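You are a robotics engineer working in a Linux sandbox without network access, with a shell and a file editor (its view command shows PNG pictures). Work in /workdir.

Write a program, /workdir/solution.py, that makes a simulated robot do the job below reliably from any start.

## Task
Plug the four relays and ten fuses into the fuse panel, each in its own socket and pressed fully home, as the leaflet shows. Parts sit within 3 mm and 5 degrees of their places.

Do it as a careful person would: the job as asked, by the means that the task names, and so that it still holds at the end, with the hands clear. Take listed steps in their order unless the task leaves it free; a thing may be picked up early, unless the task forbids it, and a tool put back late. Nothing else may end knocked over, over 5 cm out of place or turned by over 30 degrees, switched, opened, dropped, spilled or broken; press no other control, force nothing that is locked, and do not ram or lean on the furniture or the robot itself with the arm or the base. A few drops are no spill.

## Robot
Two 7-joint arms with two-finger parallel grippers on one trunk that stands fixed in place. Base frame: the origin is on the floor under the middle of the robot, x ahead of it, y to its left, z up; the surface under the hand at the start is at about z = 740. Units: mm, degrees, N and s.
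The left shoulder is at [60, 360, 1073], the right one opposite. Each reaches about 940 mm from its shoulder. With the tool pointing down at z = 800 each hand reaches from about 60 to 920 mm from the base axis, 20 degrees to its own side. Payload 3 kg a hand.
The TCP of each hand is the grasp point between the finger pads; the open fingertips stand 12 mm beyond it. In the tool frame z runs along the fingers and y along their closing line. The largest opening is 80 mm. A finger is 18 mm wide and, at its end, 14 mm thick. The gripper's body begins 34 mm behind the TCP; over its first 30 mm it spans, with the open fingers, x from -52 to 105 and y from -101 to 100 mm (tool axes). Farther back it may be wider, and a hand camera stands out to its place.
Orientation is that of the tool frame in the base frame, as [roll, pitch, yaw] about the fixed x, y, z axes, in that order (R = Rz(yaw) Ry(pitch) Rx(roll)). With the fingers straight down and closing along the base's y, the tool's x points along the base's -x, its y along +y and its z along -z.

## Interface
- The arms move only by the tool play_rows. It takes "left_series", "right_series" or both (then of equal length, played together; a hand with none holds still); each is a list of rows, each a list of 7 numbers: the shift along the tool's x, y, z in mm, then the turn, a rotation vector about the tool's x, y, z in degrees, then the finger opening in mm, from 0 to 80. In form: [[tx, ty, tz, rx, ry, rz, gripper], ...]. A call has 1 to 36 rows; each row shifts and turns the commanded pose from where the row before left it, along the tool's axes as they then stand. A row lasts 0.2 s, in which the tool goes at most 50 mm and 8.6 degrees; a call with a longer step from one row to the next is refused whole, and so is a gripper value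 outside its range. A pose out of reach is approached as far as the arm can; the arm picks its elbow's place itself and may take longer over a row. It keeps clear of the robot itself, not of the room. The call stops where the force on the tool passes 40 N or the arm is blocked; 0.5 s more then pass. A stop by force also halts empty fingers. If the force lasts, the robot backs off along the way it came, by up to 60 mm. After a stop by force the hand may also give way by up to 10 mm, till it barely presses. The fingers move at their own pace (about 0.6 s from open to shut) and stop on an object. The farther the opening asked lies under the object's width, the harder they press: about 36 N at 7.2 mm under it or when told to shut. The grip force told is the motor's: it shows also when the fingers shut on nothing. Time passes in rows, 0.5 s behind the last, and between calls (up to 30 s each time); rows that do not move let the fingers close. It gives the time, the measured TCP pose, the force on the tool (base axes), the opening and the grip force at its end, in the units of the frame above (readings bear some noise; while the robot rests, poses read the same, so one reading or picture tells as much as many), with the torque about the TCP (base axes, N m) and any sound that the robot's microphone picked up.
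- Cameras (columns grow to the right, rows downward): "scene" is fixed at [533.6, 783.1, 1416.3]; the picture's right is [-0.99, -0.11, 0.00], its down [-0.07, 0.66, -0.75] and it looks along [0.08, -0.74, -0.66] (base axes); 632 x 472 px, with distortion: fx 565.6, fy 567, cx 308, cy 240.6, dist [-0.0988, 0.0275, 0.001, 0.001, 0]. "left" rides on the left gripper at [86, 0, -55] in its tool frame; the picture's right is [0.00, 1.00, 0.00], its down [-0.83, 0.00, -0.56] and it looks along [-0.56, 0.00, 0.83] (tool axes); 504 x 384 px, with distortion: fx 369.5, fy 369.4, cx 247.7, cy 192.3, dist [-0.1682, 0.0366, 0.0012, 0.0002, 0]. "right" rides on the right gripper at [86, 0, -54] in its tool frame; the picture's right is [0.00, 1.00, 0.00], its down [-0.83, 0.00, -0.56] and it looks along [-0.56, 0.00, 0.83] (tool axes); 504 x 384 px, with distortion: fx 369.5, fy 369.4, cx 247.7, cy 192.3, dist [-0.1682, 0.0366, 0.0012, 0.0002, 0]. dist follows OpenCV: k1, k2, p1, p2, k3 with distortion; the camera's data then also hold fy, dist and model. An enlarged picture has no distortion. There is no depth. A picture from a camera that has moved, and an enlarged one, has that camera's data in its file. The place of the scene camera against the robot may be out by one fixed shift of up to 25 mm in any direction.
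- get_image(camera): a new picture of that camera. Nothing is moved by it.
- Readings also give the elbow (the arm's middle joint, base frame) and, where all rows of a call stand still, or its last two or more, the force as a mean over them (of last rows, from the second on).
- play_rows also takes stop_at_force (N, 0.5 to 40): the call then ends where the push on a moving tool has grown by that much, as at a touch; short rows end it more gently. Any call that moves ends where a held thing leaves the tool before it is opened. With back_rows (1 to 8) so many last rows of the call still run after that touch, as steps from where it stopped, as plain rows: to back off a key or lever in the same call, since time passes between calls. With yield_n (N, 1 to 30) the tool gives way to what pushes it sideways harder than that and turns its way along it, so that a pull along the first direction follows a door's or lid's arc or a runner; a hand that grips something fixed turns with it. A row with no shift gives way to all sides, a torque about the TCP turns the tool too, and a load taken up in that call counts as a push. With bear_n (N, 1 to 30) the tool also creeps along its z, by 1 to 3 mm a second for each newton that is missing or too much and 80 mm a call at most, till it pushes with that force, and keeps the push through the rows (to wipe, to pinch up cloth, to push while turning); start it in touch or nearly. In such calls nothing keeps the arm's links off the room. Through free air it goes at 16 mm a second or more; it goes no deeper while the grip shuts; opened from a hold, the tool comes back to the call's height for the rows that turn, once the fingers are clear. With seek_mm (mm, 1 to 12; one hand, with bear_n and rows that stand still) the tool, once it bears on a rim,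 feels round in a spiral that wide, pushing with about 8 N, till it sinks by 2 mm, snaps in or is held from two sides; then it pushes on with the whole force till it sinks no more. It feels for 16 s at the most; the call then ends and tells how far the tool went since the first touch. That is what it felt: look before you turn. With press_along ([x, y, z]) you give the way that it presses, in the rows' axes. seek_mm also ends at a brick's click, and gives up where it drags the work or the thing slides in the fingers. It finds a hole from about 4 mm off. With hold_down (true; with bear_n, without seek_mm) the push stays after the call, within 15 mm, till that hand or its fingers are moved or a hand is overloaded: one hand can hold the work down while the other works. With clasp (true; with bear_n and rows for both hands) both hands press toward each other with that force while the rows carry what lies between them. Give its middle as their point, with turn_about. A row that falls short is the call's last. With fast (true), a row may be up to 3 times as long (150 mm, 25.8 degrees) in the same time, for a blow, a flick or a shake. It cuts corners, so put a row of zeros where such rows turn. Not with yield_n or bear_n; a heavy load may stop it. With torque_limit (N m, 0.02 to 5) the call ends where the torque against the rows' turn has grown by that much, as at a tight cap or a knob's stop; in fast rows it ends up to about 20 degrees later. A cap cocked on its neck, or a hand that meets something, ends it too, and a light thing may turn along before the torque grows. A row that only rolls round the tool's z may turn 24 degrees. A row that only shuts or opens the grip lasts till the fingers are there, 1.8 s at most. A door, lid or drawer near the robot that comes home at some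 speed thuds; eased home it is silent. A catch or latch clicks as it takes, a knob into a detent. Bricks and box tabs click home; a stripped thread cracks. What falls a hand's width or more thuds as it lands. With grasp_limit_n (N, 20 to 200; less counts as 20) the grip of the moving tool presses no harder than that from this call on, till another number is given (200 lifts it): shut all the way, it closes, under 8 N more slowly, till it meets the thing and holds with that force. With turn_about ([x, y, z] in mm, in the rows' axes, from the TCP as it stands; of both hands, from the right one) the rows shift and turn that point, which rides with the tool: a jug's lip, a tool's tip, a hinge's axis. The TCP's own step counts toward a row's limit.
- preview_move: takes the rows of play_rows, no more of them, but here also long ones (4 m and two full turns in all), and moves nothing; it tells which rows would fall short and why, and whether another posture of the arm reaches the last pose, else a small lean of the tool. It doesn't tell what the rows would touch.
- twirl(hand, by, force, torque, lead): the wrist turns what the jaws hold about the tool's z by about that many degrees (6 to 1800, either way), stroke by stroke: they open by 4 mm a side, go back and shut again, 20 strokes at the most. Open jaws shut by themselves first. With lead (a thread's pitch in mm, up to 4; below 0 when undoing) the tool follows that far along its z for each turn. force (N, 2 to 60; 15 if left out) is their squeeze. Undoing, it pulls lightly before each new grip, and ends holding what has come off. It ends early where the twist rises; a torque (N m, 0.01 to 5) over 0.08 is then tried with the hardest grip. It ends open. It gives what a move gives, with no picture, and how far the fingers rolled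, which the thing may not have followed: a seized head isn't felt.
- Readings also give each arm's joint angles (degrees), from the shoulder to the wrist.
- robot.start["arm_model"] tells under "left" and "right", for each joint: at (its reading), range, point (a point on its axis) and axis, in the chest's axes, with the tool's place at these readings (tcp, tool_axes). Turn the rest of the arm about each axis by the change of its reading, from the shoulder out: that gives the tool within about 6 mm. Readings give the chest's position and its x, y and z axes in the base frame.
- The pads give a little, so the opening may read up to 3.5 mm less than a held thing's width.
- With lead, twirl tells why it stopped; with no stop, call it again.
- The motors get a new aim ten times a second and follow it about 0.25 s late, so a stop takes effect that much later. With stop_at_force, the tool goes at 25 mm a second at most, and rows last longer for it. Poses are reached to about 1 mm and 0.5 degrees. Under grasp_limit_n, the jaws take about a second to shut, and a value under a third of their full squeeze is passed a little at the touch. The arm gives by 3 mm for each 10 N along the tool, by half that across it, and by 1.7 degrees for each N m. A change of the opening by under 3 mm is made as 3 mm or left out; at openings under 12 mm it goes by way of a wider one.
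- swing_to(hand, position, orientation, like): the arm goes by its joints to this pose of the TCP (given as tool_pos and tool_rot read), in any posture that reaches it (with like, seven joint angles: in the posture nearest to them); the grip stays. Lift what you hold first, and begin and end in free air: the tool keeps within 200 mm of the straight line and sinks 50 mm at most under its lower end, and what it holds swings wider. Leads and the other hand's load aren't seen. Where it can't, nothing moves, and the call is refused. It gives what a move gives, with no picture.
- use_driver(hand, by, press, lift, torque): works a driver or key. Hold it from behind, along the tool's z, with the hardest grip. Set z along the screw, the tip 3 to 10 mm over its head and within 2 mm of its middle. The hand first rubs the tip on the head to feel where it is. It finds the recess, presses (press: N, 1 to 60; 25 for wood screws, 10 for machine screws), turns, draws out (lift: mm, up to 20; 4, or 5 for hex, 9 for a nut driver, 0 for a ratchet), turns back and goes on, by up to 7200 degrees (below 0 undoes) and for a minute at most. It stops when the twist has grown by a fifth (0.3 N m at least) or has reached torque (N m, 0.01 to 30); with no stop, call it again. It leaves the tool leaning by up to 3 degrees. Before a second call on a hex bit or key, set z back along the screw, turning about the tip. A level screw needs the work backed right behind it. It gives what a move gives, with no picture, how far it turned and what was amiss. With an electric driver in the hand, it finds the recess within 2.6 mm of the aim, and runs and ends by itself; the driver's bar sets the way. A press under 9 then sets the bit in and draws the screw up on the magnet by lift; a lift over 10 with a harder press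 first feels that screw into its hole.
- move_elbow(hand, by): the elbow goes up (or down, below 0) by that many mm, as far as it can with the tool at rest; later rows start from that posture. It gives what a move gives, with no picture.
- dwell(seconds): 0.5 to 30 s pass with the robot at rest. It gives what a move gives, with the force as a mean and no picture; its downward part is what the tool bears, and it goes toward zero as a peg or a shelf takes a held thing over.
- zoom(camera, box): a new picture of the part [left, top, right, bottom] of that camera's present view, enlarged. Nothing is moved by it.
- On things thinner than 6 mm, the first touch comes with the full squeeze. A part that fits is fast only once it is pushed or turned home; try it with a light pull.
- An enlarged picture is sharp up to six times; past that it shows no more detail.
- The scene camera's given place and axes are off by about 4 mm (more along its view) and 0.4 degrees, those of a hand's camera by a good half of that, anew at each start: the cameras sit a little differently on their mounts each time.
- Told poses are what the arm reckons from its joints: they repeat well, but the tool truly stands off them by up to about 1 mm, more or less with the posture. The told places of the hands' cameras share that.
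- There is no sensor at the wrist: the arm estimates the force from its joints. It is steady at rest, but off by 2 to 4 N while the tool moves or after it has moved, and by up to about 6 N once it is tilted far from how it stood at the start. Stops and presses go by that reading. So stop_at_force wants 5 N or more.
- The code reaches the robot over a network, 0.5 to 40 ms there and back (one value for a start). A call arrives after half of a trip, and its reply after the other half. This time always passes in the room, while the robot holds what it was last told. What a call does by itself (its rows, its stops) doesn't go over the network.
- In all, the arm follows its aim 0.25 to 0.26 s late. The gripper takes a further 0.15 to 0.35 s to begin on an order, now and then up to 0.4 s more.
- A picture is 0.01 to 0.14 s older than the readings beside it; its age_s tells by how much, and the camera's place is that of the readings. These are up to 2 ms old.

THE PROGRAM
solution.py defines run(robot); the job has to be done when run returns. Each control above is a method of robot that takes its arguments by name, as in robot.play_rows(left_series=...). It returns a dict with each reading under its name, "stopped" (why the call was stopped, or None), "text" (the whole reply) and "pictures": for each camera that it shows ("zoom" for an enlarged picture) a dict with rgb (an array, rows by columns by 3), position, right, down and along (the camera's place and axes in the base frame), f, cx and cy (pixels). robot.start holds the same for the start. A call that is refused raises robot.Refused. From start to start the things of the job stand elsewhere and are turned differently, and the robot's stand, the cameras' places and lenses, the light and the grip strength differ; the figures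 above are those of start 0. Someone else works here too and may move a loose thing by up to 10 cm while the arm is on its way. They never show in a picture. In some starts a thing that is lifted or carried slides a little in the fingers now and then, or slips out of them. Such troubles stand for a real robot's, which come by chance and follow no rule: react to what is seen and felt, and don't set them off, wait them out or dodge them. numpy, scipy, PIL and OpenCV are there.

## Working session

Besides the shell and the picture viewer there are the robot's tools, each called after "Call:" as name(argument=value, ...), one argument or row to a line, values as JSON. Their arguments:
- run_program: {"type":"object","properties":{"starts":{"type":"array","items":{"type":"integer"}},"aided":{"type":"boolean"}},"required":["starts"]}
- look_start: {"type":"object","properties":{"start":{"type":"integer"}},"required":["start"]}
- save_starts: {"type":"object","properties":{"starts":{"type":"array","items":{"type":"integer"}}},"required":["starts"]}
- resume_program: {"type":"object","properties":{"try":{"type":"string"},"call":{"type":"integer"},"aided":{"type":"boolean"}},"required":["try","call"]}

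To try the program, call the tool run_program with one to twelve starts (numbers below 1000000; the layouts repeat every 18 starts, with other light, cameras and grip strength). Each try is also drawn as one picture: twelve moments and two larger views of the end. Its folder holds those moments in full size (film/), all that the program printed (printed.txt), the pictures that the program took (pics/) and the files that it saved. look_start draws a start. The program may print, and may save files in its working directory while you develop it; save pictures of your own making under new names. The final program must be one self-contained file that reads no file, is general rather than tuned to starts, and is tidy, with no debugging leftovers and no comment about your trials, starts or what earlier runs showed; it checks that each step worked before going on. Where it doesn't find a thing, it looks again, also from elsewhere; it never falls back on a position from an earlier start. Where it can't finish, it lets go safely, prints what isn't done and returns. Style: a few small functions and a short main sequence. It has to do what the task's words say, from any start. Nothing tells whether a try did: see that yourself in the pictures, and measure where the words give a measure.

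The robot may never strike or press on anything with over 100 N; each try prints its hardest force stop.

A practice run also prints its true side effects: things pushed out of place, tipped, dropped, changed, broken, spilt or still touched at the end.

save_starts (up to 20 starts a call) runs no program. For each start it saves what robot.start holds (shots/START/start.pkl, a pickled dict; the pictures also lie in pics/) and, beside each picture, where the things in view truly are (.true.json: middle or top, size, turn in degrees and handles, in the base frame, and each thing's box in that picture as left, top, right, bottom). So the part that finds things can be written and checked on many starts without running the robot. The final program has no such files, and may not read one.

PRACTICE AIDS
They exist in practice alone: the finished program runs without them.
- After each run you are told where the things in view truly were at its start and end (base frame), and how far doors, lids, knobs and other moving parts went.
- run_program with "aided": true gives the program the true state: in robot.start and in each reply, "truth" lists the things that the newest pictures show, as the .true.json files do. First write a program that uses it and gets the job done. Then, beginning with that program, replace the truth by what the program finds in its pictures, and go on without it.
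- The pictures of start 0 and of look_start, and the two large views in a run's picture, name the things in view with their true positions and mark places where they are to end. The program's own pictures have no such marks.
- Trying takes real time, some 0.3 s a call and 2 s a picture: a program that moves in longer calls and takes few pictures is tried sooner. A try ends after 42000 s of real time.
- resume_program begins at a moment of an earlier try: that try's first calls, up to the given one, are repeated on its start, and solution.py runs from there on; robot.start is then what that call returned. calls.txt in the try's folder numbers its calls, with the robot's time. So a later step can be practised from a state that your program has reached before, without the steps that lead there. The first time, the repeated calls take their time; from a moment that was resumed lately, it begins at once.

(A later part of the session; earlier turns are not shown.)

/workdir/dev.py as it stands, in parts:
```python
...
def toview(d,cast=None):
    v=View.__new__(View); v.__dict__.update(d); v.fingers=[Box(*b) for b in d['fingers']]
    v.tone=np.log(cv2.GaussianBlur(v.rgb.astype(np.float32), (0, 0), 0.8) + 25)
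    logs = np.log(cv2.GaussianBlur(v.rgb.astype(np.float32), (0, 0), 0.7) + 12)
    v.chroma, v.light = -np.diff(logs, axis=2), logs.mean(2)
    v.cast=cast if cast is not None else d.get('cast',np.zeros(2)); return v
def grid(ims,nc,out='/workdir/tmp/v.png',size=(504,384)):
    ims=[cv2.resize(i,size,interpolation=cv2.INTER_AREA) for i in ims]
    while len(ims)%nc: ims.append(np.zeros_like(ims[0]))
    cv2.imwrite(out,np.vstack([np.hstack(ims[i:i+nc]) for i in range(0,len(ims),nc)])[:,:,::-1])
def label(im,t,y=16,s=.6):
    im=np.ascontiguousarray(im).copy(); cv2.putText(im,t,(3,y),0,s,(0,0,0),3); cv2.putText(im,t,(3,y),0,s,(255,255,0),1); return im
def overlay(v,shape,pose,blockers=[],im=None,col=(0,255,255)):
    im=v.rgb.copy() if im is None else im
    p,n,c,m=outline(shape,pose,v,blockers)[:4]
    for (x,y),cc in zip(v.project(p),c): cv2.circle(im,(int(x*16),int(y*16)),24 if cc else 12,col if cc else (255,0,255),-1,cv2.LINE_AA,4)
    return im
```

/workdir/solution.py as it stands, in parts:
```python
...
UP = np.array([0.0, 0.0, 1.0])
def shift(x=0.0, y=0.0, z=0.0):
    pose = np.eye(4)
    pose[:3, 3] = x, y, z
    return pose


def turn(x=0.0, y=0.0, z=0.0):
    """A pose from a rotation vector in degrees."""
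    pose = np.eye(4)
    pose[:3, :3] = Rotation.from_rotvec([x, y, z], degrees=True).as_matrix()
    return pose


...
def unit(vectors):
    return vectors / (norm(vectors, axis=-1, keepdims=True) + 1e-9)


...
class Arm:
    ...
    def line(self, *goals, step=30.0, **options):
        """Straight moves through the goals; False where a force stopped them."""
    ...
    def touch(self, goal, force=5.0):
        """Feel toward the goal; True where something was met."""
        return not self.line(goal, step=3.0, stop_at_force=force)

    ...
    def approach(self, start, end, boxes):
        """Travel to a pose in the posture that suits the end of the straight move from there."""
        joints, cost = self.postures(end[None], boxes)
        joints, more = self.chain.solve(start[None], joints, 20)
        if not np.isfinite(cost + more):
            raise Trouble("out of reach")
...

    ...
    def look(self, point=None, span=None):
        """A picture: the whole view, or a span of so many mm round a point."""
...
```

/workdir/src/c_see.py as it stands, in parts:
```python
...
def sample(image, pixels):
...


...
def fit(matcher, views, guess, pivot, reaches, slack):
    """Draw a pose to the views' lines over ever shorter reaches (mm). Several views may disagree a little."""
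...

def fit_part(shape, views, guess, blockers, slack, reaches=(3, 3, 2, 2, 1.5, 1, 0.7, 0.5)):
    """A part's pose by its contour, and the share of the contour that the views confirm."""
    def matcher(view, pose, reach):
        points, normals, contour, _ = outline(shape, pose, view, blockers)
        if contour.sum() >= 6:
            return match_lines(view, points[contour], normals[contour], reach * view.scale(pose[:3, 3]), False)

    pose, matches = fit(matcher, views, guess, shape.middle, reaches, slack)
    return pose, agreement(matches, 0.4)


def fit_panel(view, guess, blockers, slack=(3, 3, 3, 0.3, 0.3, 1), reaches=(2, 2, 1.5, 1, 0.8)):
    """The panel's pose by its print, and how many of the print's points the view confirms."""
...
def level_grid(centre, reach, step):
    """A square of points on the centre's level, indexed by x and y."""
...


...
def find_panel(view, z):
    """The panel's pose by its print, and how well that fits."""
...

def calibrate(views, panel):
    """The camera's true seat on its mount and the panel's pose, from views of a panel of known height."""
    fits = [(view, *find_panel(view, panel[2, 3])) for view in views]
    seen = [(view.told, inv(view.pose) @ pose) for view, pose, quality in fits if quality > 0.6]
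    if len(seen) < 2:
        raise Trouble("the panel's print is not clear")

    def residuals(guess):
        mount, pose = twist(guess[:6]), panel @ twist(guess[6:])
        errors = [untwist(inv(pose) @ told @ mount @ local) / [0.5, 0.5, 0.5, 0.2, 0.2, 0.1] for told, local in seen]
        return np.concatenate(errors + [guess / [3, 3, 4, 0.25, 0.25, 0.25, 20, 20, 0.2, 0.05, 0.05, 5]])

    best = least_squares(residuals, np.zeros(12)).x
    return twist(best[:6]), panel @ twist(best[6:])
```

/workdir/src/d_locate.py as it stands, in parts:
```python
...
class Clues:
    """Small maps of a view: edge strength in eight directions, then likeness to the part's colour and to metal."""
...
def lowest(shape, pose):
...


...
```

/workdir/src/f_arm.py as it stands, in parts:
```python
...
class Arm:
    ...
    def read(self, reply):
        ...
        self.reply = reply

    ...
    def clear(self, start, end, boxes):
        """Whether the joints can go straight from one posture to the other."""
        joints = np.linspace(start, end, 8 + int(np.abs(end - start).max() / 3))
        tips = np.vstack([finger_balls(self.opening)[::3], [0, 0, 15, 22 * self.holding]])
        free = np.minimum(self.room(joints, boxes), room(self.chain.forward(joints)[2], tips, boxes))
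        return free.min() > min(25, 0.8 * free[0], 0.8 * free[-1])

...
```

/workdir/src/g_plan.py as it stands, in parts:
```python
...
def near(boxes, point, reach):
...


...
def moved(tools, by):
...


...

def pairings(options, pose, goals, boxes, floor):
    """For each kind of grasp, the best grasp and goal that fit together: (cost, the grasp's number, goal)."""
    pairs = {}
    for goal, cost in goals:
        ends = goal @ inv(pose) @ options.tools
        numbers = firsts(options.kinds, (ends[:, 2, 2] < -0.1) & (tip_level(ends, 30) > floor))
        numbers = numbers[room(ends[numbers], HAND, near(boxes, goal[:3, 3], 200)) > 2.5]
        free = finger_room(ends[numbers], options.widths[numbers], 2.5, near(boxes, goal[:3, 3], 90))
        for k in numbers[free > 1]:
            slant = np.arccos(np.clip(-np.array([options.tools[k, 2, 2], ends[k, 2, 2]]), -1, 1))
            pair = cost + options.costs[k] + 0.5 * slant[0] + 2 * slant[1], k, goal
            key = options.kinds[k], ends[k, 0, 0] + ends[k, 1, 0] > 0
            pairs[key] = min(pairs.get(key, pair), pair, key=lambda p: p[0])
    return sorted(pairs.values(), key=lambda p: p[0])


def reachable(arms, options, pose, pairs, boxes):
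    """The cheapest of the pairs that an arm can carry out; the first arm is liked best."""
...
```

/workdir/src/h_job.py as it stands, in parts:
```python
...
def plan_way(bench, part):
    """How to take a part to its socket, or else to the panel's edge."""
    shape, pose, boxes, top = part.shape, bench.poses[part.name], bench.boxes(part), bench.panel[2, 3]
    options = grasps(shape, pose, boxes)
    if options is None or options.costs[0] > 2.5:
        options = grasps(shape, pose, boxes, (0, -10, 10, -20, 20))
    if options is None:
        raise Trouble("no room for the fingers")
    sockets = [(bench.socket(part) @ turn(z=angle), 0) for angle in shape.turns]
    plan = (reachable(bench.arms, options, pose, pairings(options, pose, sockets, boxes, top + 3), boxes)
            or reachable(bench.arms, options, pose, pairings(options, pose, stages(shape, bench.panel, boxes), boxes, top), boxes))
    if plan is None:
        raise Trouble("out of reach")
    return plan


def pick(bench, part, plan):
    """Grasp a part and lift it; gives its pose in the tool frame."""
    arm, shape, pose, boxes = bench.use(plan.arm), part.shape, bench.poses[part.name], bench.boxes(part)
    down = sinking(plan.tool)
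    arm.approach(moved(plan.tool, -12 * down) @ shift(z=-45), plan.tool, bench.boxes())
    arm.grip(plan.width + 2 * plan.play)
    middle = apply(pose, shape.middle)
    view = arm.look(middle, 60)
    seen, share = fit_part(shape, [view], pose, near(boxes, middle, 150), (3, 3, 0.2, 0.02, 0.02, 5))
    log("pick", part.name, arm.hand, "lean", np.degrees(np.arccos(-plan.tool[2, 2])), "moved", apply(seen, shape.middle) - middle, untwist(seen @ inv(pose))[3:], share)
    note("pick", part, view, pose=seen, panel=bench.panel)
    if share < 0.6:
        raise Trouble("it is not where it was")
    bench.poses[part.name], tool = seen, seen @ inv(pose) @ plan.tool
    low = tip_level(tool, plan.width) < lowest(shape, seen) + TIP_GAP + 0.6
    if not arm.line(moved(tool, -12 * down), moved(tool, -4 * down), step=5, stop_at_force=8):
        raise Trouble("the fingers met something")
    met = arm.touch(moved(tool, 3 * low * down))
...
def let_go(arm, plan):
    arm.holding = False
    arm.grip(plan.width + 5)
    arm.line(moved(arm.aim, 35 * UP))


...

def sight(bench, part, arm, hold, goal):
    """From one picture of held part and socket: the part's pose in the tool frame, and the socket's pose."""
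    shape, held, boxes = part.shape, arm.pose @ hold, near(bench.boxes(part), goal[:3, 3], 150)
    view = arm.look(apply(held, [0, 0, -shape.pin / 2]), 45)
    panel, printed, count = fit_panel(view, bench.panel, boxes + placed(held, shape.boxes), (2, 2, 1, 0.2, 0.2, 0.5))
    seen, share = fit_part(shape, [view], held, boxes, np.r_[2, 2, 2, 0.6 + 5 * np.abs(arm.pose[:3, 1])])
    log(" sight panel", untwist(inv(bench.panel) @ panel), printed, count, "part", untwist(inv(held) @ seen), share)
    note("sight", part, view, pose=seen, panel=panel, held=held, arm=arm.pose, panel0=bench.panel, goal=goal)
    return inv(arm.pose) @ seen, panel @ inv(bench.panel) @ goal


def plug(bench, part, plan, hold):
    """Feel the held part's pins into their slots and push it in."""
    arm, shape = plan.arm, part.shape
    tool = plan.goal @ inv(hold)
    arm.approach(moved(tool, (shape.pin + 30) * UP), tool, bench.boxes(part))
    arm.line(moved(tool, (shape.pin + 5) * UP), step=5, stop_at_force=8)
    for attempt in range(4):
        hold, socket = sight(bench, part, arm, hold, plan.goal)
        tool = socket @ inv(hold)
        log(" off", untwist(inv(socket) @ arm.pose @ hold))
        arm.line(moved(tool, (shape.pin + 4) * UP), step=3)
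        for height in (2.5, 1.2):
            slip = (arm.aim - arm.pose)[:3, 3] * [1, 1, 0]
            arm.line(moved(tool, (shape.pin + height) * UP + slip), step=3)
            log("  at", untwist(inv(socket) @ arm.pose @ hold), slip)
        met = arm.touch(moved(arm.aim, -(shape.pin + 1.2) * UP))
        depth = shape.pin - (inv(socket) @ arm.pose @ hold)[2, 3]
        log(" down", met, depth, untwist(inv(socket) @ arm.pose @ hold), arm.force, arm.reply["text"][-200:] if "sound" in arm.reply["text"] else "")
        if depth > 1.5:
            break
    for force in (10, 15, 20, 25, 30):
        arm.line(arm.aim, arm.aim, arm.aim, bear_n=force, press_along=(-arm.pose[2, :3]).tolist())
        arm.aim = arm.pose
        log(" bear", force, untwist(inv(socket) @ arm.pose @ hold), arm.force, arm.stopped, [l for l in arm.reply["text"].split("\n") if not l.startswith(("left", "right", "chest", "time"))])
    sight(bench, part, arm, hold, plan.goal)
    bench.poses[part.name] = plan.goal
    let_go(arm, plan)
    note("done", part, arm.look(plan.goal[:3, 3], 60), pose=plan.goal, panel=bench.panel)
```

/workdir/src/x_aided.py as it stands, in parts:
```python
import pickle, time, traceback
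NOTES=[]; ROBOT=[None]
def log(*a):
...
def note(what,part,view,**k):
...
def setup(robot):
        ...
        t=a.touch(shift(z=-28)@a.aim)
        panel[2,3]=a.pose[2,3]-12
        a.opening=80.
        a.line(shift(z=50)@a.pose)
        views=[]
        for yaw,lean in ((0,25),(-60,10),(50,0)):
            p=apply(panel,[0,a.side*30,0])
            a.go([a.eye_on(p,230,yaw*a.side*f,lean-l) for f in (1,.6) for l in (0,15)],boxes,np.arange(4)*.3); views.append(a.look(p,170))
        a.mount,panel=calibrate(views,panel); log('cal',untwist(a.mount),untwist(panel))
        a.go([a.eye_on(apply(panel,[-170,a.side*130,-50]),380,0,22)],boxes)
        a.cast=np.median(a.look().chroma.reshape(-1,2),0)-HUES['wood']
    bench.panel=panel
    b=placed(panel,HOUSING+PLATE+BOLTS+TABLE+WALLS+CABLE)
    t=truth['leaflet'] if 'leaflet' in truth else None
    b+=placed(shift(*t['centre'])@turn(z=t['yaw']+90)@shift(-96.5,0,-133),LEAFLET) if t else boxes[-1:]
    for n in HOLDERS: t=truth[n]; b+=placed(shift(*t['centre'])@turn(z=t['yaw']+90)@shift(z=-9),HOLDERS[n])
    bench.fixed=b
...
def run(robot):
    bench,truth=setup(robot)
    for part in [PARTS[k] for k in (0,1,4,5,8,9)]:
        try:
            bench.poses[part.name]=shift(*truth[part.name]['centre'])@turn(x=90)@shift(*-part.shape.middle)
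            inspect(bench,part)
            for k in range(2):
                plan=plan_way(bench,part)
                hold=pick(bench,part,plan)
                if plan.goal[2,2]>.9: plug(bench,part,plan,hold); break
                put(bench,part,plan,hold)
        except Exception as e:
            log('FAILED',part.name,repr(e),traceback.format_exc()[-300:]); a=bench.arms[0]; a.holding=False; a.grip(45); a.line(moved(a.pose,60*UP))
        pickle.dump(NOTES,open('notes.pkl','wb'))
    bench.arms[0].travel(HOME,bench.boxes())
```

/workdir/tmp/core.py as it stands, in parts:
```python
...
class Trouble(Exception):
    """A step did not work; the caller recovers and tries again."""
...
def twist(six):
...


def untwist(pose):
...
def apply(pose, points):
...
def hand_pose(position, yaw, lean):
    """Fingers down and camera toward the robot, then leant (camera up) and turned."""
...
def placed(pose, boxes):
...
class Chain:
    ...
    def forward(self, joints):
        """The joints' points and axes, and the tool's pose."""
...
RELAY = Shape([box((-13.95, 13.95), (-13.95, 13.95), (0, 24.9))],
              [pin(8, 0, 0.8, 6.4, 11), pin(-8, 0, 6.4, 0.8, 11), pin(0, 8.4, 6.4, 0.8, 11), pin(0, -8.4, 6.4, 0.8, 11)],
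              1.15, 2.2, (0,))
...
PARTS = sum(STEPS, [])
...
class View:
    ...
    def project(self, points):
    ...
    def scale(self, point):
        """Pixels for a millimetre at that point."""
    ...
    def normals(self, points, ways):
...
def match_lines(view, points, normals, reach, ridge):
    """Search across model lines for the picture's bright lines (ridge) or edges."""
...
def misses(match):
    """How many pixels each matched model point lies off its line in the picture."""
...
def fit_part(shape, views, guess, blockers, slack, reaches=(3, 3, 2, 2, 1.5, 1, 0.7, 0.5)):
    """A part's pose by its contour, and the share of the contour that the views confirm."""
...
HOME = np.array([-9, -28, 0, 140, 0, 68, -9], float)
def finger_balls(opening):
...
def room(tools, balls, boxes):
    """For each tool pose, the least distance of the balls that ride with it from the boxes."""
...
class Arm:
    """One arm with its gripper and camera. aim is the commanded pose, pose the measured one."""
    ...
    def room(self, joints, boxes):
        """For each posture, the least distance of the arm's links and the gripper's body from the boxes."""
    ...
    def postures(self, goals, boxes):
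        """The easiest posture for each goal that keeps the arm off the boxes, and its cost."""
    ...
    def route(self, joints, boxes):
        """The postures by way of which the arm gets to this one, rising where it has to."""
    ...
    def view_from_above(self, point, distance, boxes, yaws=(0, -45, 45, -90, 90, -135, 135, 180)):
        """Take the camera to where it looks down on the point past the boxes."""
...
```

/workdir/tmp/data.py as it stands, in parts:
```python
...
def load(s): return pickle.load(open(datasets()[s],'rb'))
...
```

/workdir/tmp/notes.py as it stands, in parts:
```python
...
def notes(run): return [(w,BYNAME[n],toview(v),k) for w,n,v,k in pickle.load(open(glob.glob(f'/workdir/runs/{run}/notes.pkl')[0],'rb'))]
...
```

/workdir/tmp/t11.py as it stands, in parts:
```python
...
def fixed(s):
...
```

View /workdir/tmp/v.png

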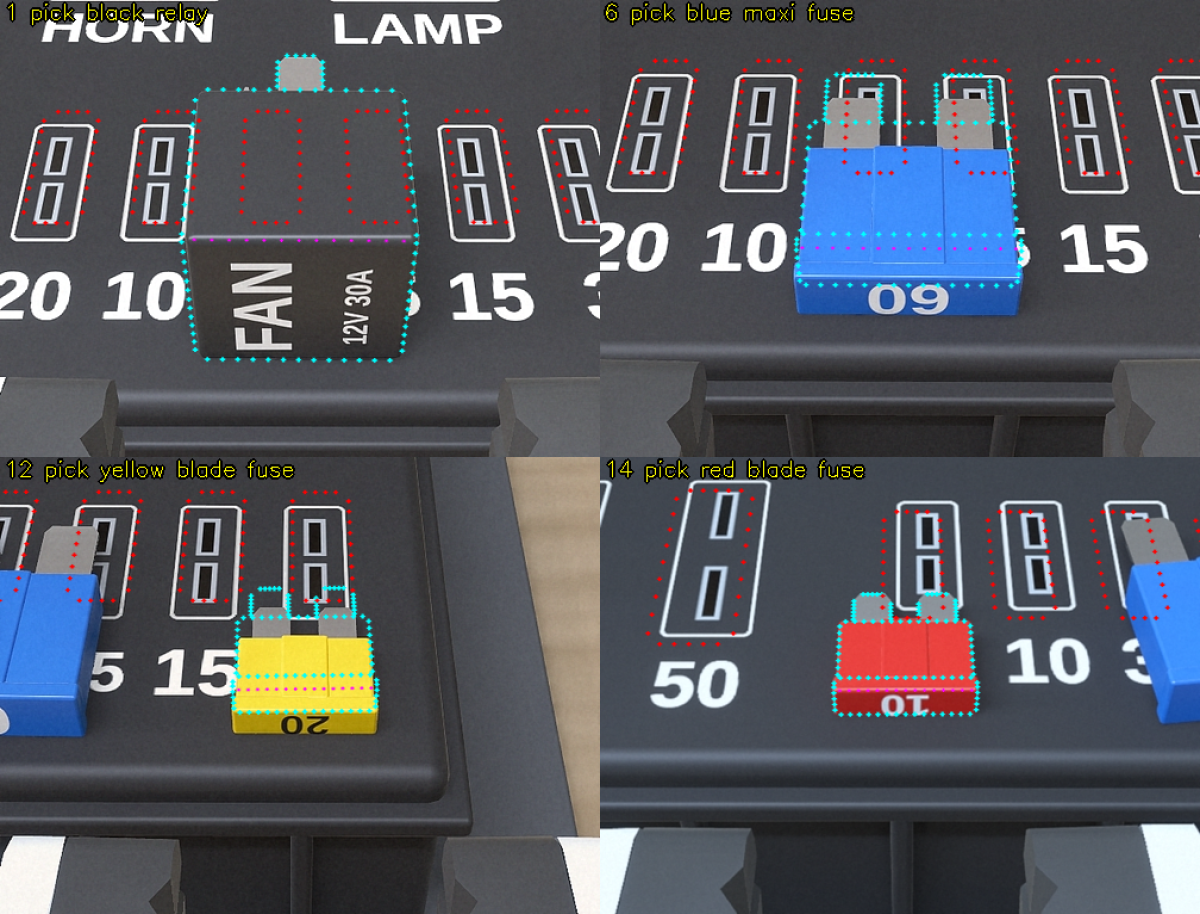

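```bash
cd /workdir; export OMP_NUM_THREADS=1 OPENBLAS_NUM_THREADS=1; cat > tmp/t13.py <<'E'
import sys; sys.path.insert(0,'/workdir/tmp')
from data import *
import t11
s=12
class Rb: start=pickle.load(open(f'/workdir/shots/{s}/start.pkl','rb'))
a=Arm(Rb,'right'); panel=t11.T[s][0]; fx=t11.fixed(s)
boxes=fx+placed(panel@PARTS[0].socket,RELAY.boxes)
g=hand_pose(apply(panel,[34,78,18+35]),90,-10)
j,c=a.postures(g[None],boxes); a.joints=j[0]; a.opening=33; print(j,c)
print(a.room(j,boxes))
def travel(joints,boxes,goal=None):
    print('to',joints)
    for e in (a.joints,joints):
        tips = np.vstack([finger_balls(a.opening)[::3], [0, 0, 15, 0]])
        print(a.room(e[None],boxes), room(a.chain.forward(e[None])[2], tips, boxes))
    print(a.route(joints,boxes))
a.travel=travel
a.view_from_above(np.array([496,34,758.]),190,boxes,(-45,-20,-70,-110))
ims=[]
for s in (0,3,8,12):
    d=load(s)
    for hand,w,mount,vs in d['fingers']:
        for v in vs[:1+(s==0)]:
            v=toview(v); im=v.rgb.copy()
            for sg in (-1,1):
                for p in itertools.product((9,),(sg*w/2,sg*(w/2+14)),(12,-6)):
                    x,y=v.project(apply(v.tool,p)); cv2.circle(im,(int(x),int(y)),3,(255,0,0),-1)
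            ims.append(label(im,f'{s} {hand} {w}'))
grid(ims,5,size=(380,290))
E
python tmp/t13.py; sed -n '70,90p' runs/013_start12/calls.txt | tr '\n' ';'
```

```text
[[ 33.12  47.64   8.58  83.48   2.17  42.95 -52.93]] [0.55]
[59.91]
to [24.92 35.82  9.27 99.29 20.15 65.35 41.6 ]
[59.91] [13.33]
[70.73] [54.64]
[array([24.92, 35.82,  9.27, 99.29, 20.15, 65.35, 41.6 ])]
70 110.5 s zoom;71 112.7 s play_rows;72 113.8 s play_rows;73 113.8 s zoom;74 115.1 s play_rows;75 116.0 s play_rows;76 118.8 s swing_to;77 118.8 s zoom;78 120.4 s swing_to;79 120.4 s zoom;80 124.9 s swing_to;81 127.2 s swing_to;82 128.5 s play_rows;83 128.5 s zoom;84 131.5 s play_rows;85 132.8 s play_rows;86 133.9 s play_rows;87 135.2 s play_rows;88 136.5 s swing_to;89 138.4 s swing_to;90 140.2 s swing_to;
```

View /workdir/tmp/v.png

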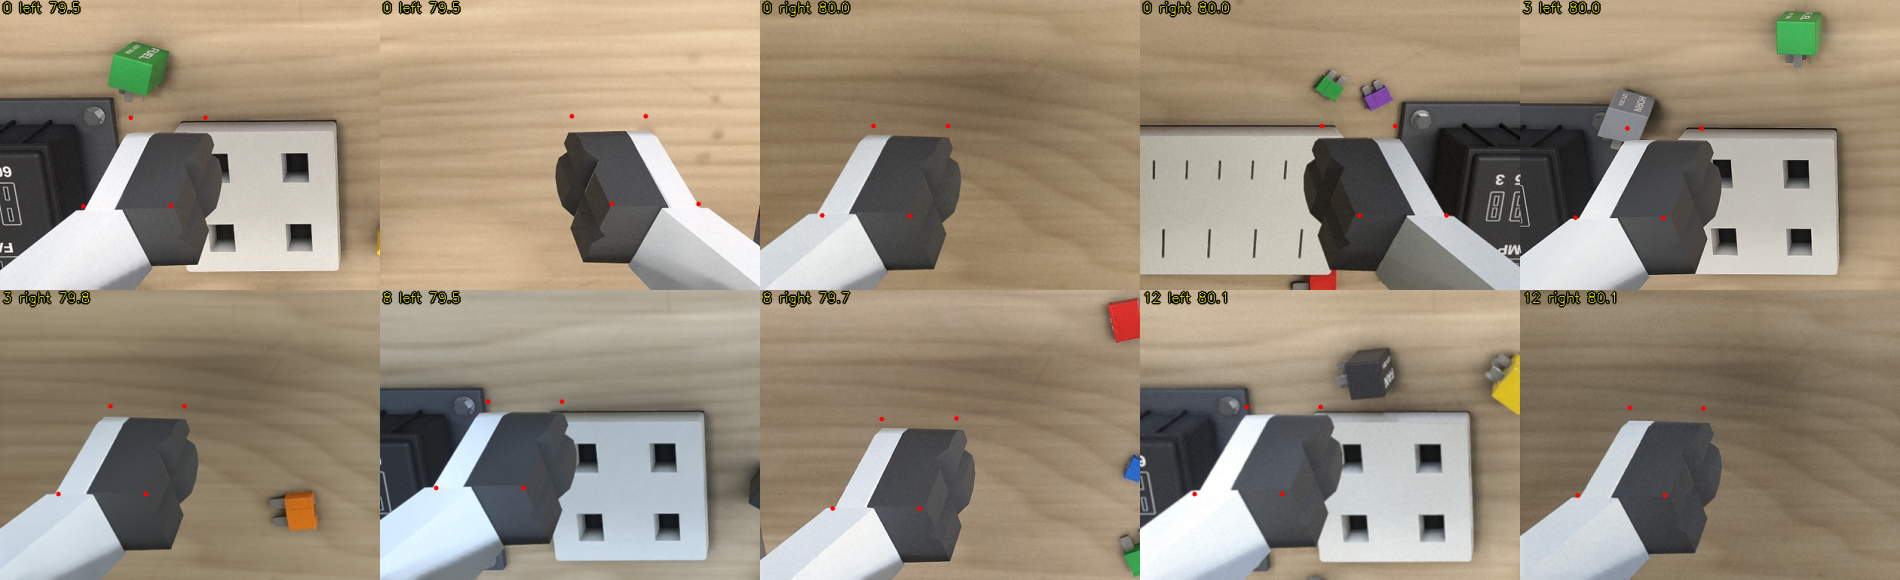

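```bash
cd /workdir; export OMP_NUM_THREADS=1 OPENBLAS_NUM_THREADS=1; cat > tmp/t13.py <<'E'
import sys; sys.path.insert(0,'/workdir/tmp')
from data import *
import t11
s=12
class Rb: start=pickle.load(open(f'/workdir/shots/{s}/start.pkl','rb'))
a=Arm(Rb,'right'); panel=t11.T[s][0]; fx=t11.fixed(s)
boxes=fx+placed(panel@PARTS[0].socket,RELAY.boxes)
g=hand_pose(apply(panel,[34,78,18+35]),90,-10)
j,c=a.postures(g[None],boxes); a.joints=j[0]; a.opening=33
js=np.linspace(a.joints,HOME,20); tips = np.vstack([finger_balls(a.opening)[::3], [0, 0, 15, 0]])
print(a.room(js,boxes), room(a.chain.forward(js)[2], tips, boxes))
print(a.route(HOME,boxes))
# finger lines
R=[]
for s in range(18):
    d=load(s)
    for hand,w,mount,vs in d['fingers']:
        r=[]
        for sg,v in zip((-1,1),vs):
            v=toview(v)
            for pts,way in (([(9,sg*(w/2+10),z) for z in np.linspace(-3,6,10)],(0,0,1)),([(x,sg*(w/2+9.5),-6) for x in np.linspace(-5,6,10)],(1,0,0))):
                P=apply(v.tool,pts); W=np.tile(v.tool[:3,:3]@way,(10,1)); n=v.normals(P,W); n*=np.sign(n[:,:1])*sg
                m=match_lines(v,P,n,3*v.scale(P[0]),False); e=misses(m)/v.scale(P[0]); r+=[np.median(e),np.polyfit(np.arange(10),e,1)[0]*9]
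        R.append(r)
R=np.array(R); print(R[:8]); print(np.median(R,0),R.std(0))
E
python tmp/t13.py
```

```text
[ 59.91  87.06  88.44  92.19  98.48 107.31 118.65 132.46 149.32 175.05 207.85 240.86 252.08 246.6  242.8  239.59 215.45 193.98 175.17 158.46] [ 13.33  40.26  75.35 108.94 131.21 142.4  151.81 163.38 177.04 193.06 215.25 242.84 273.83 306.74 319.19 300.17 276.19 254.54 235.28 218.46]
[array([ -9., -28.,   0., 140.,   0.,  68.,  -9.])]
[[-1.04  0.06 -1.26 -0.06 -0.95  0.11 -1.   -0.13]
 [ 0.08  0.01 -0.81 -0.13 -0.98  0.05 -1.73 -0.1 ]
 [-1.34  0.1  -1.93 -0.12 -0.16  0.04 -0.62 -0.06]
 [-0.11  0.04  0.03 -0.    1.58 -0.29 -2.93  1.32]
 [ 1.81 -0.14 -2.51 -0.18 -0.09  0.03 -0.19 -0.08]
 [-0.17  0.05  0.14 -0.03  1.97 -3.98 -1.8  -0.12]
 [-1.18  0.08 -1.86 -0.17 -0.11  0.05 -0.42 -0.05]
 [-0.21  0.04 -0.79 -0.14 -1.48  0.08 -2.08 -0.09]]
[-0.36  0.04 -1.36 -0.11 -0.5   0.04 -1.38 -0.09] [0.86 0.27 0.77 0.06 0.94 0.7  0.77 0.42]
```

```bash
cd /workdir; export OMP_NUM_THREADS=1 OPENBLAS_NUM_THREADS=1; python - <<'E'
import sys; sys.path.insert(0,'/workdir/tmp')
from notes import *
N=notes('013_start12'); N8=notes('013_start8')
g=lambda im:(255*(im/255.)**.6).astype(np.uint8)
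ims=[]
for n in (N[19],N[27],N8[15],N[14]):
    w,part,v,k=n; sh=part.shape
    pose,share=fit_part(sh,[v],k['held'],[],(2,2,2,.02,.02,.5))
    print(part.name,untwist(inv(k['held'])@pose),share, untwist(inv(k['panel0'])@k['panel']))
    import copy
    v2=copy.copy(v); v2.rgb=cv2.resize(g(v.rgb),None,fx=2,fy=2,interpolation=cv2.INTER_CUBIC); v2.f=v.f*2; v2.centre=v.centre*2+.5
    im=overlay(v2,sh,pose); c=v2.project(apply(pose,[0,0,4])).astype(int)
    ims.append(np.pad(im,((400,400),(400,400),(0,0)))[c[1]+400-300:c[1]+400+300,c[0]+400-380:c[0]+400+380])
grid(ims,2,size=(760,600))
E
```

```text
yellow blade fuse [-0.69  5.57  2.55  0.   -0.   -0.14] 0.8269858 [ 1.4  -1.57  0.67 -0.04  0.02 -0.24]
red blade fuse [-0.97  0.31 -0.55 -0.   -0.   -0.07] 0.95577896 [ 1.52 -1.42  0.63 -0.03  0.03 -0.27]
red blade fuse [-0.09  0.04  0.42  0.   -0.    0.24] 0.9381107 [-0.16 -0.73 -0.02  0.16  0.06 -0.15]
orange maxi fuse [-0.71  0.6  -0.42  0.   -0.   -0.07] 0.96875 [ 1.17 -1.05  0.48 -0.08  0.02 -0.32]
```

View /workdir/tmp/v.png

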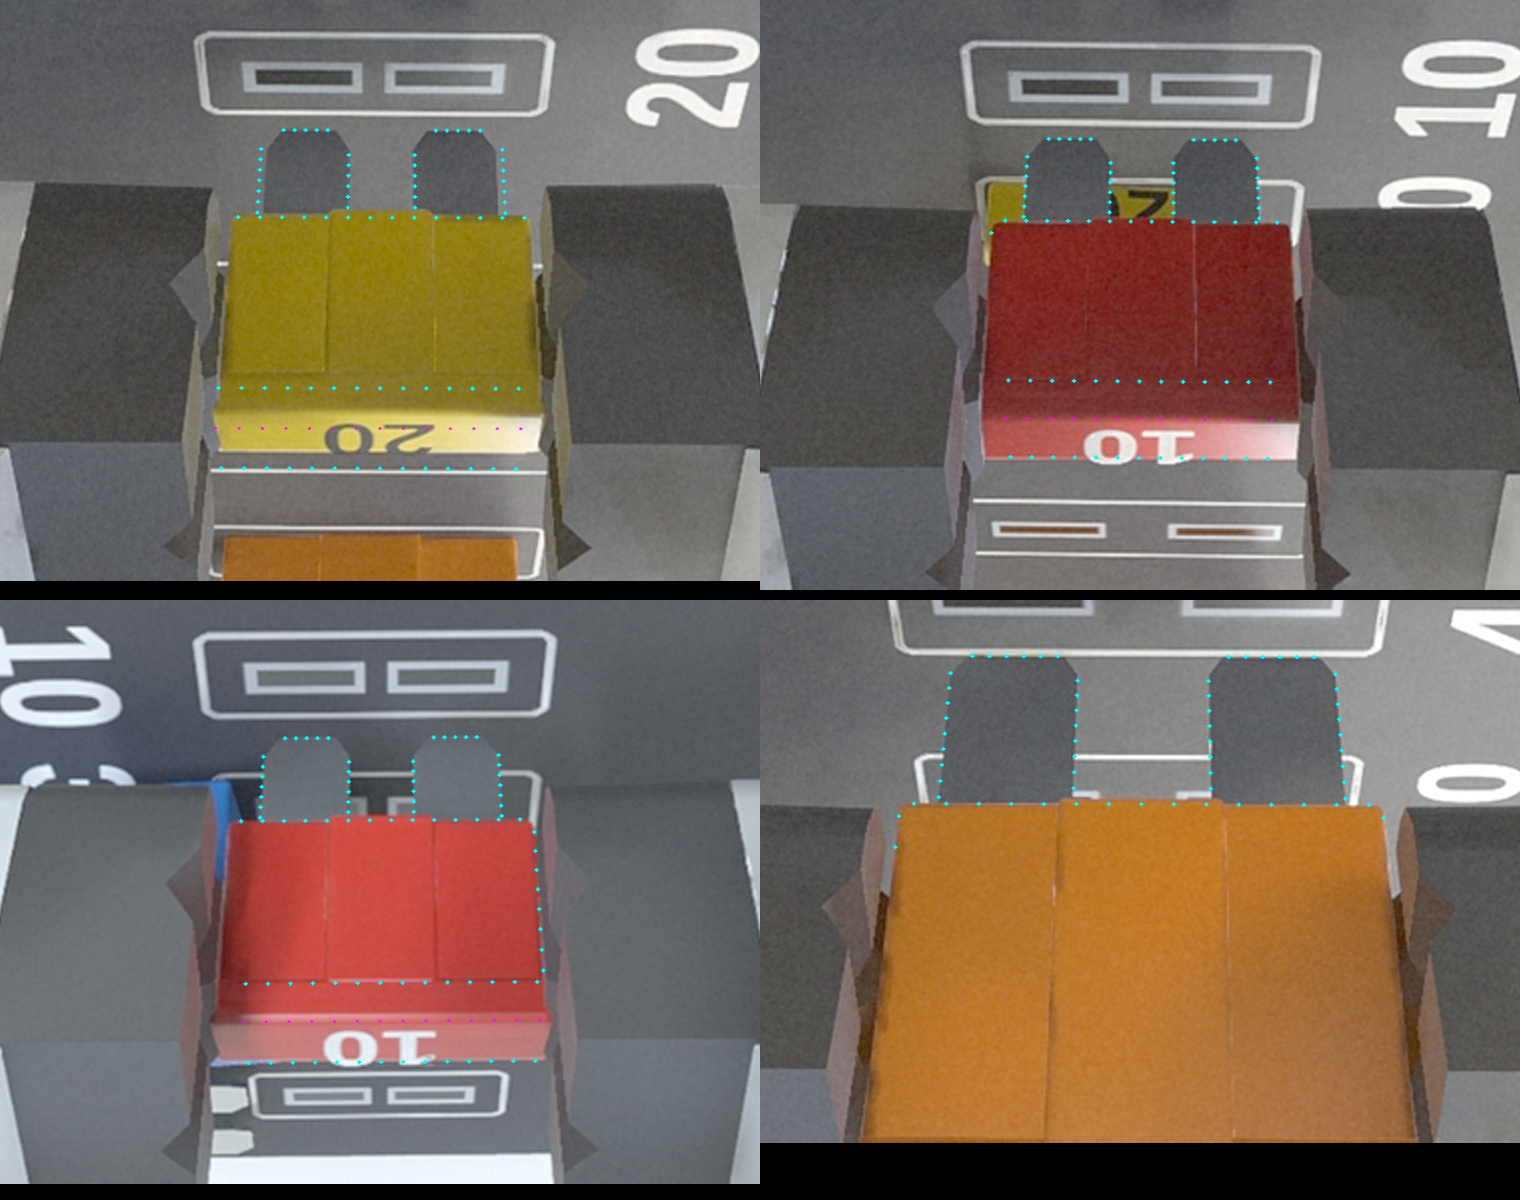

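```bash
cd /workdir; python - <<'E'
s=open('src/c_see.py').read()
a=s.index('def calibrate')
s=s[:a]+'''def find_fingers(view, opening):
    """Where the camera sees the point between its own fingers, by the seams of their dark tips (camera frame)."""
    seam = np.array([(9, opening / 2 + 9.55, z) for z in np.linspace(-3, 6, 10)]
                    + [(x, opening / 2 + 7.7, -6) for x in np.linspace(-5, 6, 10)])
    seam, best = np.vstack([seam, seam * [1, -1, 1]]), np.zeros(3)
    for step in (1.0, 0.4, 0.1):
        offsets = best + step * np.array(list(itertools.product(range(-8, 9), repeat=3)))
        contrast = sum(np.sign(out) * sample(view.tone.mean(2), view.project(apply(
            view.tool, seam + offsets[:, None] + out * np.sign(seam * [0, 1, 0])))) for out in (-1, -0.4, 0.4, 1))
        best = offsets[contrast.sum(1).argmax()]
    return apply(inv(view.pose) @ view.tool, best)


def calibrate(views, panel, fingers, lens):
    """The camera's true seat on its mount and the panel's pose, from the fingers and a panel of known height."""
    fits = [(view, *find_panel(view, panel[2, 3])) for view in views]
    seen = [(view.told, inv(view.pose) @ pose) for view, pose, quality in fits if quality > 0.6]
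    if len(seen) < 2:
        raise Trouble("the panel's print is not clear")

    def residuals(guess):
        mount, pose = twist(guess[:6]), panel @ twist(guess[6:])
        errors = [untwist(inv(pose) @ told @ mount @ local) / [0.7, 0.7, 0.7, 0.2, 0.2, 0.15] for told, local in seen]
        return np.concatenate(errors + [apply(lens @ mount, fingers) / 0.2,
                                        guess / [3, 3, 4, 0.25, 0.25, 0.25, 20, 20, 0.2, 0.02, 0.02, 5]])

    best = least_squares(residuals, np.zeros(12), loss="soft_l1").x
    return twist(best[:6]), panel @ twist(best[6:])
'''
open('src/c_see.py','w').write(s)
s=open('src/f_arm.py').read()
s=s.replace("return free.min() > min(25, 0.8 * free[0], 0.8 * free[-1])","return free.min() > min(25, free[[0, -1]].min() - 3)")
open('src/f_arm.py','w').write(s)
E
export OMP_NUM_THREADS=1 OPENBLAS_NUM_THREADS=1; cat > tmp/t14.py <<'E'
import sys; sys.path.insert(0,'/workdir/tmp')
from data import *
from multiprocessing import Pool
def job(s):
    d=load(s); out=[]
    for k,(hand,w,mount,vs) in enumerate(d['fingers']):
        v=toview(d['survey'][5*k+1]); lens=inv(v.tool)@v.told
        v.pose=v.told; f=find_fingers(v,w)
        views=[toview(x) for x in d['cal'][k][0]]
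        m,p=calibrate(views,d['panel'],f,lens)
        tr=np.round((p[:2,3]-[35,0])/50)*50+[35,0]
        out.append(np.r_[apply(lens@mount,f),apply(lens@m,f),d['cal'][k][2][:2,3]-tr,p[:2,3]-tr,untwist(p)[5],untwist(m)[3:]])
    return out
R=np.array(sum(Pool(2).map(job,range(18)),[]))
print(R[:10]); print(R.mean(0)); print(R.std(0)); print(np.abs(R).max(0))
E
python tmp/t14.py
```

```text
[[-1.32  0.14 -0.51 -0.09  0.02 -0.15  0.86  0.85  0.05  0.77  0.18 -0.15 -0.05 -0.01]
 [-0.35 -0.52 -0.36 -0.03 -0.05 -0.04 -0.05 -0.46 -0.28 -0.2  -0.22  0.18 -0.14 -0.06]
 [-0.87  0.64 -0.47 -0.07  0.06  0.    0.34  0.07 -0.23 -0.25  0.04  0.1   0.23  0.1 ]
 [-1.99 -1.46 -0.1  -0.1  -0.1   0.01  1.26 -1.88 -0.1  -0.69  0.1  -0.05 -0.05  0.01]
 [-1.57  1.28 -0.31 -0.1   0.1  -0.03  0.69  1.22 -0.38  0.2  -0.03  0.1   0.1   0.03]
 [-1.45 -1.08 -0.76 -0.07 -0.09 -0.08  0.92 -1.56  0.   -1.07 -0.17  0.04  0.09  0.01]
 [-0.65  0.81 -0.49 -0.07  0.05 -0.03 -0.    0.35 -0.36 -0.17 -0.11  0.09 -0.05 -0.03]
 [-1.1  -0.71 -0.21 -0.08 -0.06 -0.01  0.44 -0.9  -0.28 -0.41 -0.27 -0.1   0.05  0.02]
 [ 0.51  0.77 -0.26  0.04  0.07 -0.05 -1.39  0.13 -1.14 -0.3  -0.2   0.29  0.08  0.  ]
 [-1.81  0.93 -0.02 -0.13  0.06  0.04  0.99  1.04 -0.3   0.26  0.   -0.05  0.06 -0.01]]
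[-0.82 -0.02 -0.18 -0.06 -0.   -0.01  0.22 -0.18 -0.33 -0.18 -0.04  0.02  0.   -0.  ]
[0.86 0.79 0.24 0.06 0.06 0.06 0.8  0.97 0.41 0.55 0.16 0.12 0.09 0.04]
[2.42 1.49 0.76 0.14 0.11 0.15 1.72 2.   1.41 1.31 0.36 0.29 0.23 0.11]
```

```bash
cd /workdir; python - <<'E'
s=open('src/c_see.py').read()
s=s.replace("(9, opening / 2 + 9.55, z)","(8.55, opening / 2 + 9.55, z)").replace("(x, opening / 2 + 7.7, -6) for x in np.linspace(-5, 6, 10)","(x, opening / 2 + 7.7, -6.1) for x in np.linspace(-5.5, 5.5, 10)")
s=s.replace('''def fit_part(shape, views, guess, blockers, slack, reaches=(3, 3, 2, 2, 1.5, 1, 0.7, 0.5)):''','''def fit_part(shape, views, guess, blockers, slack, reaches=(3, 3, 2, 2, 1.5, 1, 0.7, 0.5), pivot=None):''')
s=s.replace("pose, matches = fit(matcher, views, guess, shape.middle, reaches, slack)","pose, matches = fit(matcher, views, guess, shape.middle if pivot is None else pivot, reaches, slack)")
open('src/c_see.py','w').write(s)
s=open('src/d_locate.py').read()
s+='''

def relocate(part, view, pose, blockers, reach, turns):
    """A part's pose by one view, on the level of an expected pose and within reach of it or of its turned twins."""
    middle = apply(pose, part.shape.middle)
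    clues = Clues(view, part, middle, blockers, 25 / reach)
    offsets = level_grid(np.zeros(3), reach, reach / 25).reshape(-1, 3)
    guesses = []
    for rotation in turns:
        guess = shift(*middle) @ turn(*rotation) @ shift(*-middle) @ pose
        scores = clues.scores(guess, offsets) - 0.004 * norm(offsets, axis=1) - 0.002 * norm(rotation)
        guesses.append((scores.max(), shift(*offsets[scores.argmax()]) @ guess))
    return max(guesses, key=lambda guess: guess[0])[::-1]
'''
open('src/d_locate.py','w').write(s)
s=open('src/h_job.py').read()
s=s.replace('''    seen, share = fit_part(shape, [view], pose, near(boxes, middle, 150), (3, 3, 0.2, 0.02, 0.02, 5))
''','''    seen, score = relocate(part, view, pose, near(boxes, middle, 150), 8, np.arange(-12, 13, 4)[:, None] * UP)
    seen, share = fit_part(shape, [view], seen, near(boxes, middle, 150), (1, 1, 0.05, 0.01, 0.01, 2), (1, 0.7, 0.5))
''').replace("untwist(seen @ inv(pose))[3:], share)","untwist(seen @ inv(pose))[5], score, share)")
s=s.replace("arm.line(moved(arm.aim, 35 * UP))","log(' opened', arm.pose[:3, 3] - arm.aim[:3, 3], arm.force)\n    arm.line(moved(arm.aim, 45 * UP))")
s=s.replace("    plan = (reachable(bench.arms, options, pose, pairings(options, pose, sockets, boxes, top + 3), boxes)",
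"    plan = (reachable(bench.arms, options, pose, pairings(options, pose, sockets, boxes, top + 2.5, 35), boxes)")
s=s.replace("boxes), boxes, top), boxes))","boxes), boxes, top, 85), boxes))")
a=s.index('def sight')
s=s[:a]+'''def sight(bench, part, arm, hold, goal):
    """From a picture of the held part with its pins on the panel: its pose in the tool frame, and the socket's pose."""
    shape, held, boxes = part.shape, arm.pose @ hold, near(bench.boxes(part), goal[:3, 3], 150)
    tips = -shape.pin * UP
    view = arm.look(apply(held, tips / 2), 50)
    panel, printed, count = fit_panel(view, bench.panel, boxes + placed(held, shape.boxes), (1.5, 1.5, 0.7, 0.1, 0.1, 0.3))
    socket = panel @ inv(bench.panel) @ goal
    held = shift(z=-lowest(shape, inv(socket) @ held)) @ held
    seen, score = relocate(part, view, held, boxes, 5, np.arange(-6, 7, 3)[:, None] * arm.pose[:3, 1])
    seen, share = fit_part(shape, [view], seen, boxes, np.r_[1, 1, 0.03, 0.3 + np.abs(arm.pose[:3, 1])], (0.7, 0.5, 0.3), tips)
    log(" sight panel", untwist(inv(bench.panel) @ panel), printed, count, "part", untwist(inv(arm.pose @ hold) @ seen), score, share)
    note("sight", part, view, pose=seen, panel=panel, held=held, arm=arm.pose, panel0=bench.panel, goal=goal)
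    return inv(arm.pose) @ seen, socket


def plug(bench, part, plan, hold):
    """Feel the held part's pins into their slots and push it in."""
    arm, shape = plan.arm, part.shape
    tool = plan.goal @ inv(hold)
    aside = -3.5 * unit(tool[:3, 0] * [1, 1, 0])
    arm.approach(moved(tool, (shape.pin + 30) * UP + aside), tool, bench.boxes(part))
    arm.line(moved(tool, (shape.pin + 5) * UP + aside), step=5, stop_at_force=8)
    met = arm.touch(moved(tool, (shape.pin - 8) * UP + aside))
    log(" ref", met, untwist(inv(plan.goal) @ arm.pose @ hold)[:3] - shape.pin * UP, arm.force, (arm.aim - arm.pose)[:3, 3])
    hold, socket = sight(bench, part, arm, hold, plan.goal)
    tool = socket @ inv(hold)
    probes = [(0, y) for y in (-1.6, -1.2, -.8, -.4, .4, .8, 1.2, 1.6)] + [(x, 0) for x in (-1.6, -1.2, -.8, .8, 1.2, 1.6)]
    for probe in probes * (part.name in PROBE) + [(0, 0)]:
        tool = socket @ shift(*probe) @ inv(hold)
        arm.line(moved(arm.aim, (tool[2, 3] + shape.pin + 4 - arm.aim[2, 3]) * UP), moved(tool, (shape.pin + 4) * UP), step=3)
        for height in (2.5, 1.2):
            slip = (arm.aim - arm.pose)[:3, 3] * [1, 1, 0]
            arm.line(moved(tool, (shape.pin + height) * UP + slip), step=3)
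        before = untwist(inv(socket) @ arm.pose @ hold)[:2]
        met = arm.touch(moved(arm.aim, -(shape.pin + 1.2) * UP))
        after = untwist(inv(socket) @ arm.pose @ hold)
        log(" probe", probe, before, after[:2], "depth", shape.pin - after[2], met, arm.force)
    arm.line(*[arm.aim] * 8, bear_n=30, press_along=(-arm.pose[2, :3]).tolist())
    arm.aim = arm.pose
    log(" bear", untwist(inv(socket) @ arm.pose @ hold), arm.force, arm.stopped, {k: v for k, v in arm.reply.items() if not k.startswith(("left", "right", "chest", "text"))})
    bench.poses[part.name] = plan.goal
    let_go(arm, plan)
    note("done", part, arm.look(plan.goal[:3, 3], 60), pose=plan.goal, panel=bench.panel)
'''
open('src/h_job.py','w').write(s)
s=open('src/g_plan.py').read()
s=s.replace("def pairings(options, pose, goals, boxes, floor):","def pairings(options, pose, goals, boxes, floor, lean):").replace("(ends[:, 2, 2] < -0.1) &","(-ends[:, 2, 2] > np.cos(np.radians(lean))) &")
open('src/g_plan.py','w').write(s)
s=open('src/x_aided.py').read()
s=s.replace("a.mount,panel=calibrate(views,panel);","a.mount,panel=calibrate(views,panel,find_fingers(a.look(a.pose[:3,3],110),a.width),a.lens);")
s=s.replace("NOTES=[];","PROBE=('black relay','blue maxi fuse','yellow blade fuse'); NOTES=[];").replace("(0,1,4,5,8,9)","(0,1,4,5,8,9,10)")
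open('src/x_aided.py','w').write(s)
E
cat > build.sh <<'E'
#!/bin/sh
cd /workdir; cat src/[a-w]_*.py src/x_$1.py > solution.py; python -m pyflakes solution.py 2>/dev/null || python -c "import ast;ast.parse(open('solution.py').read())"
E
chmod +x build.sh; ./build.sh aided
```

```text
(no output)
```

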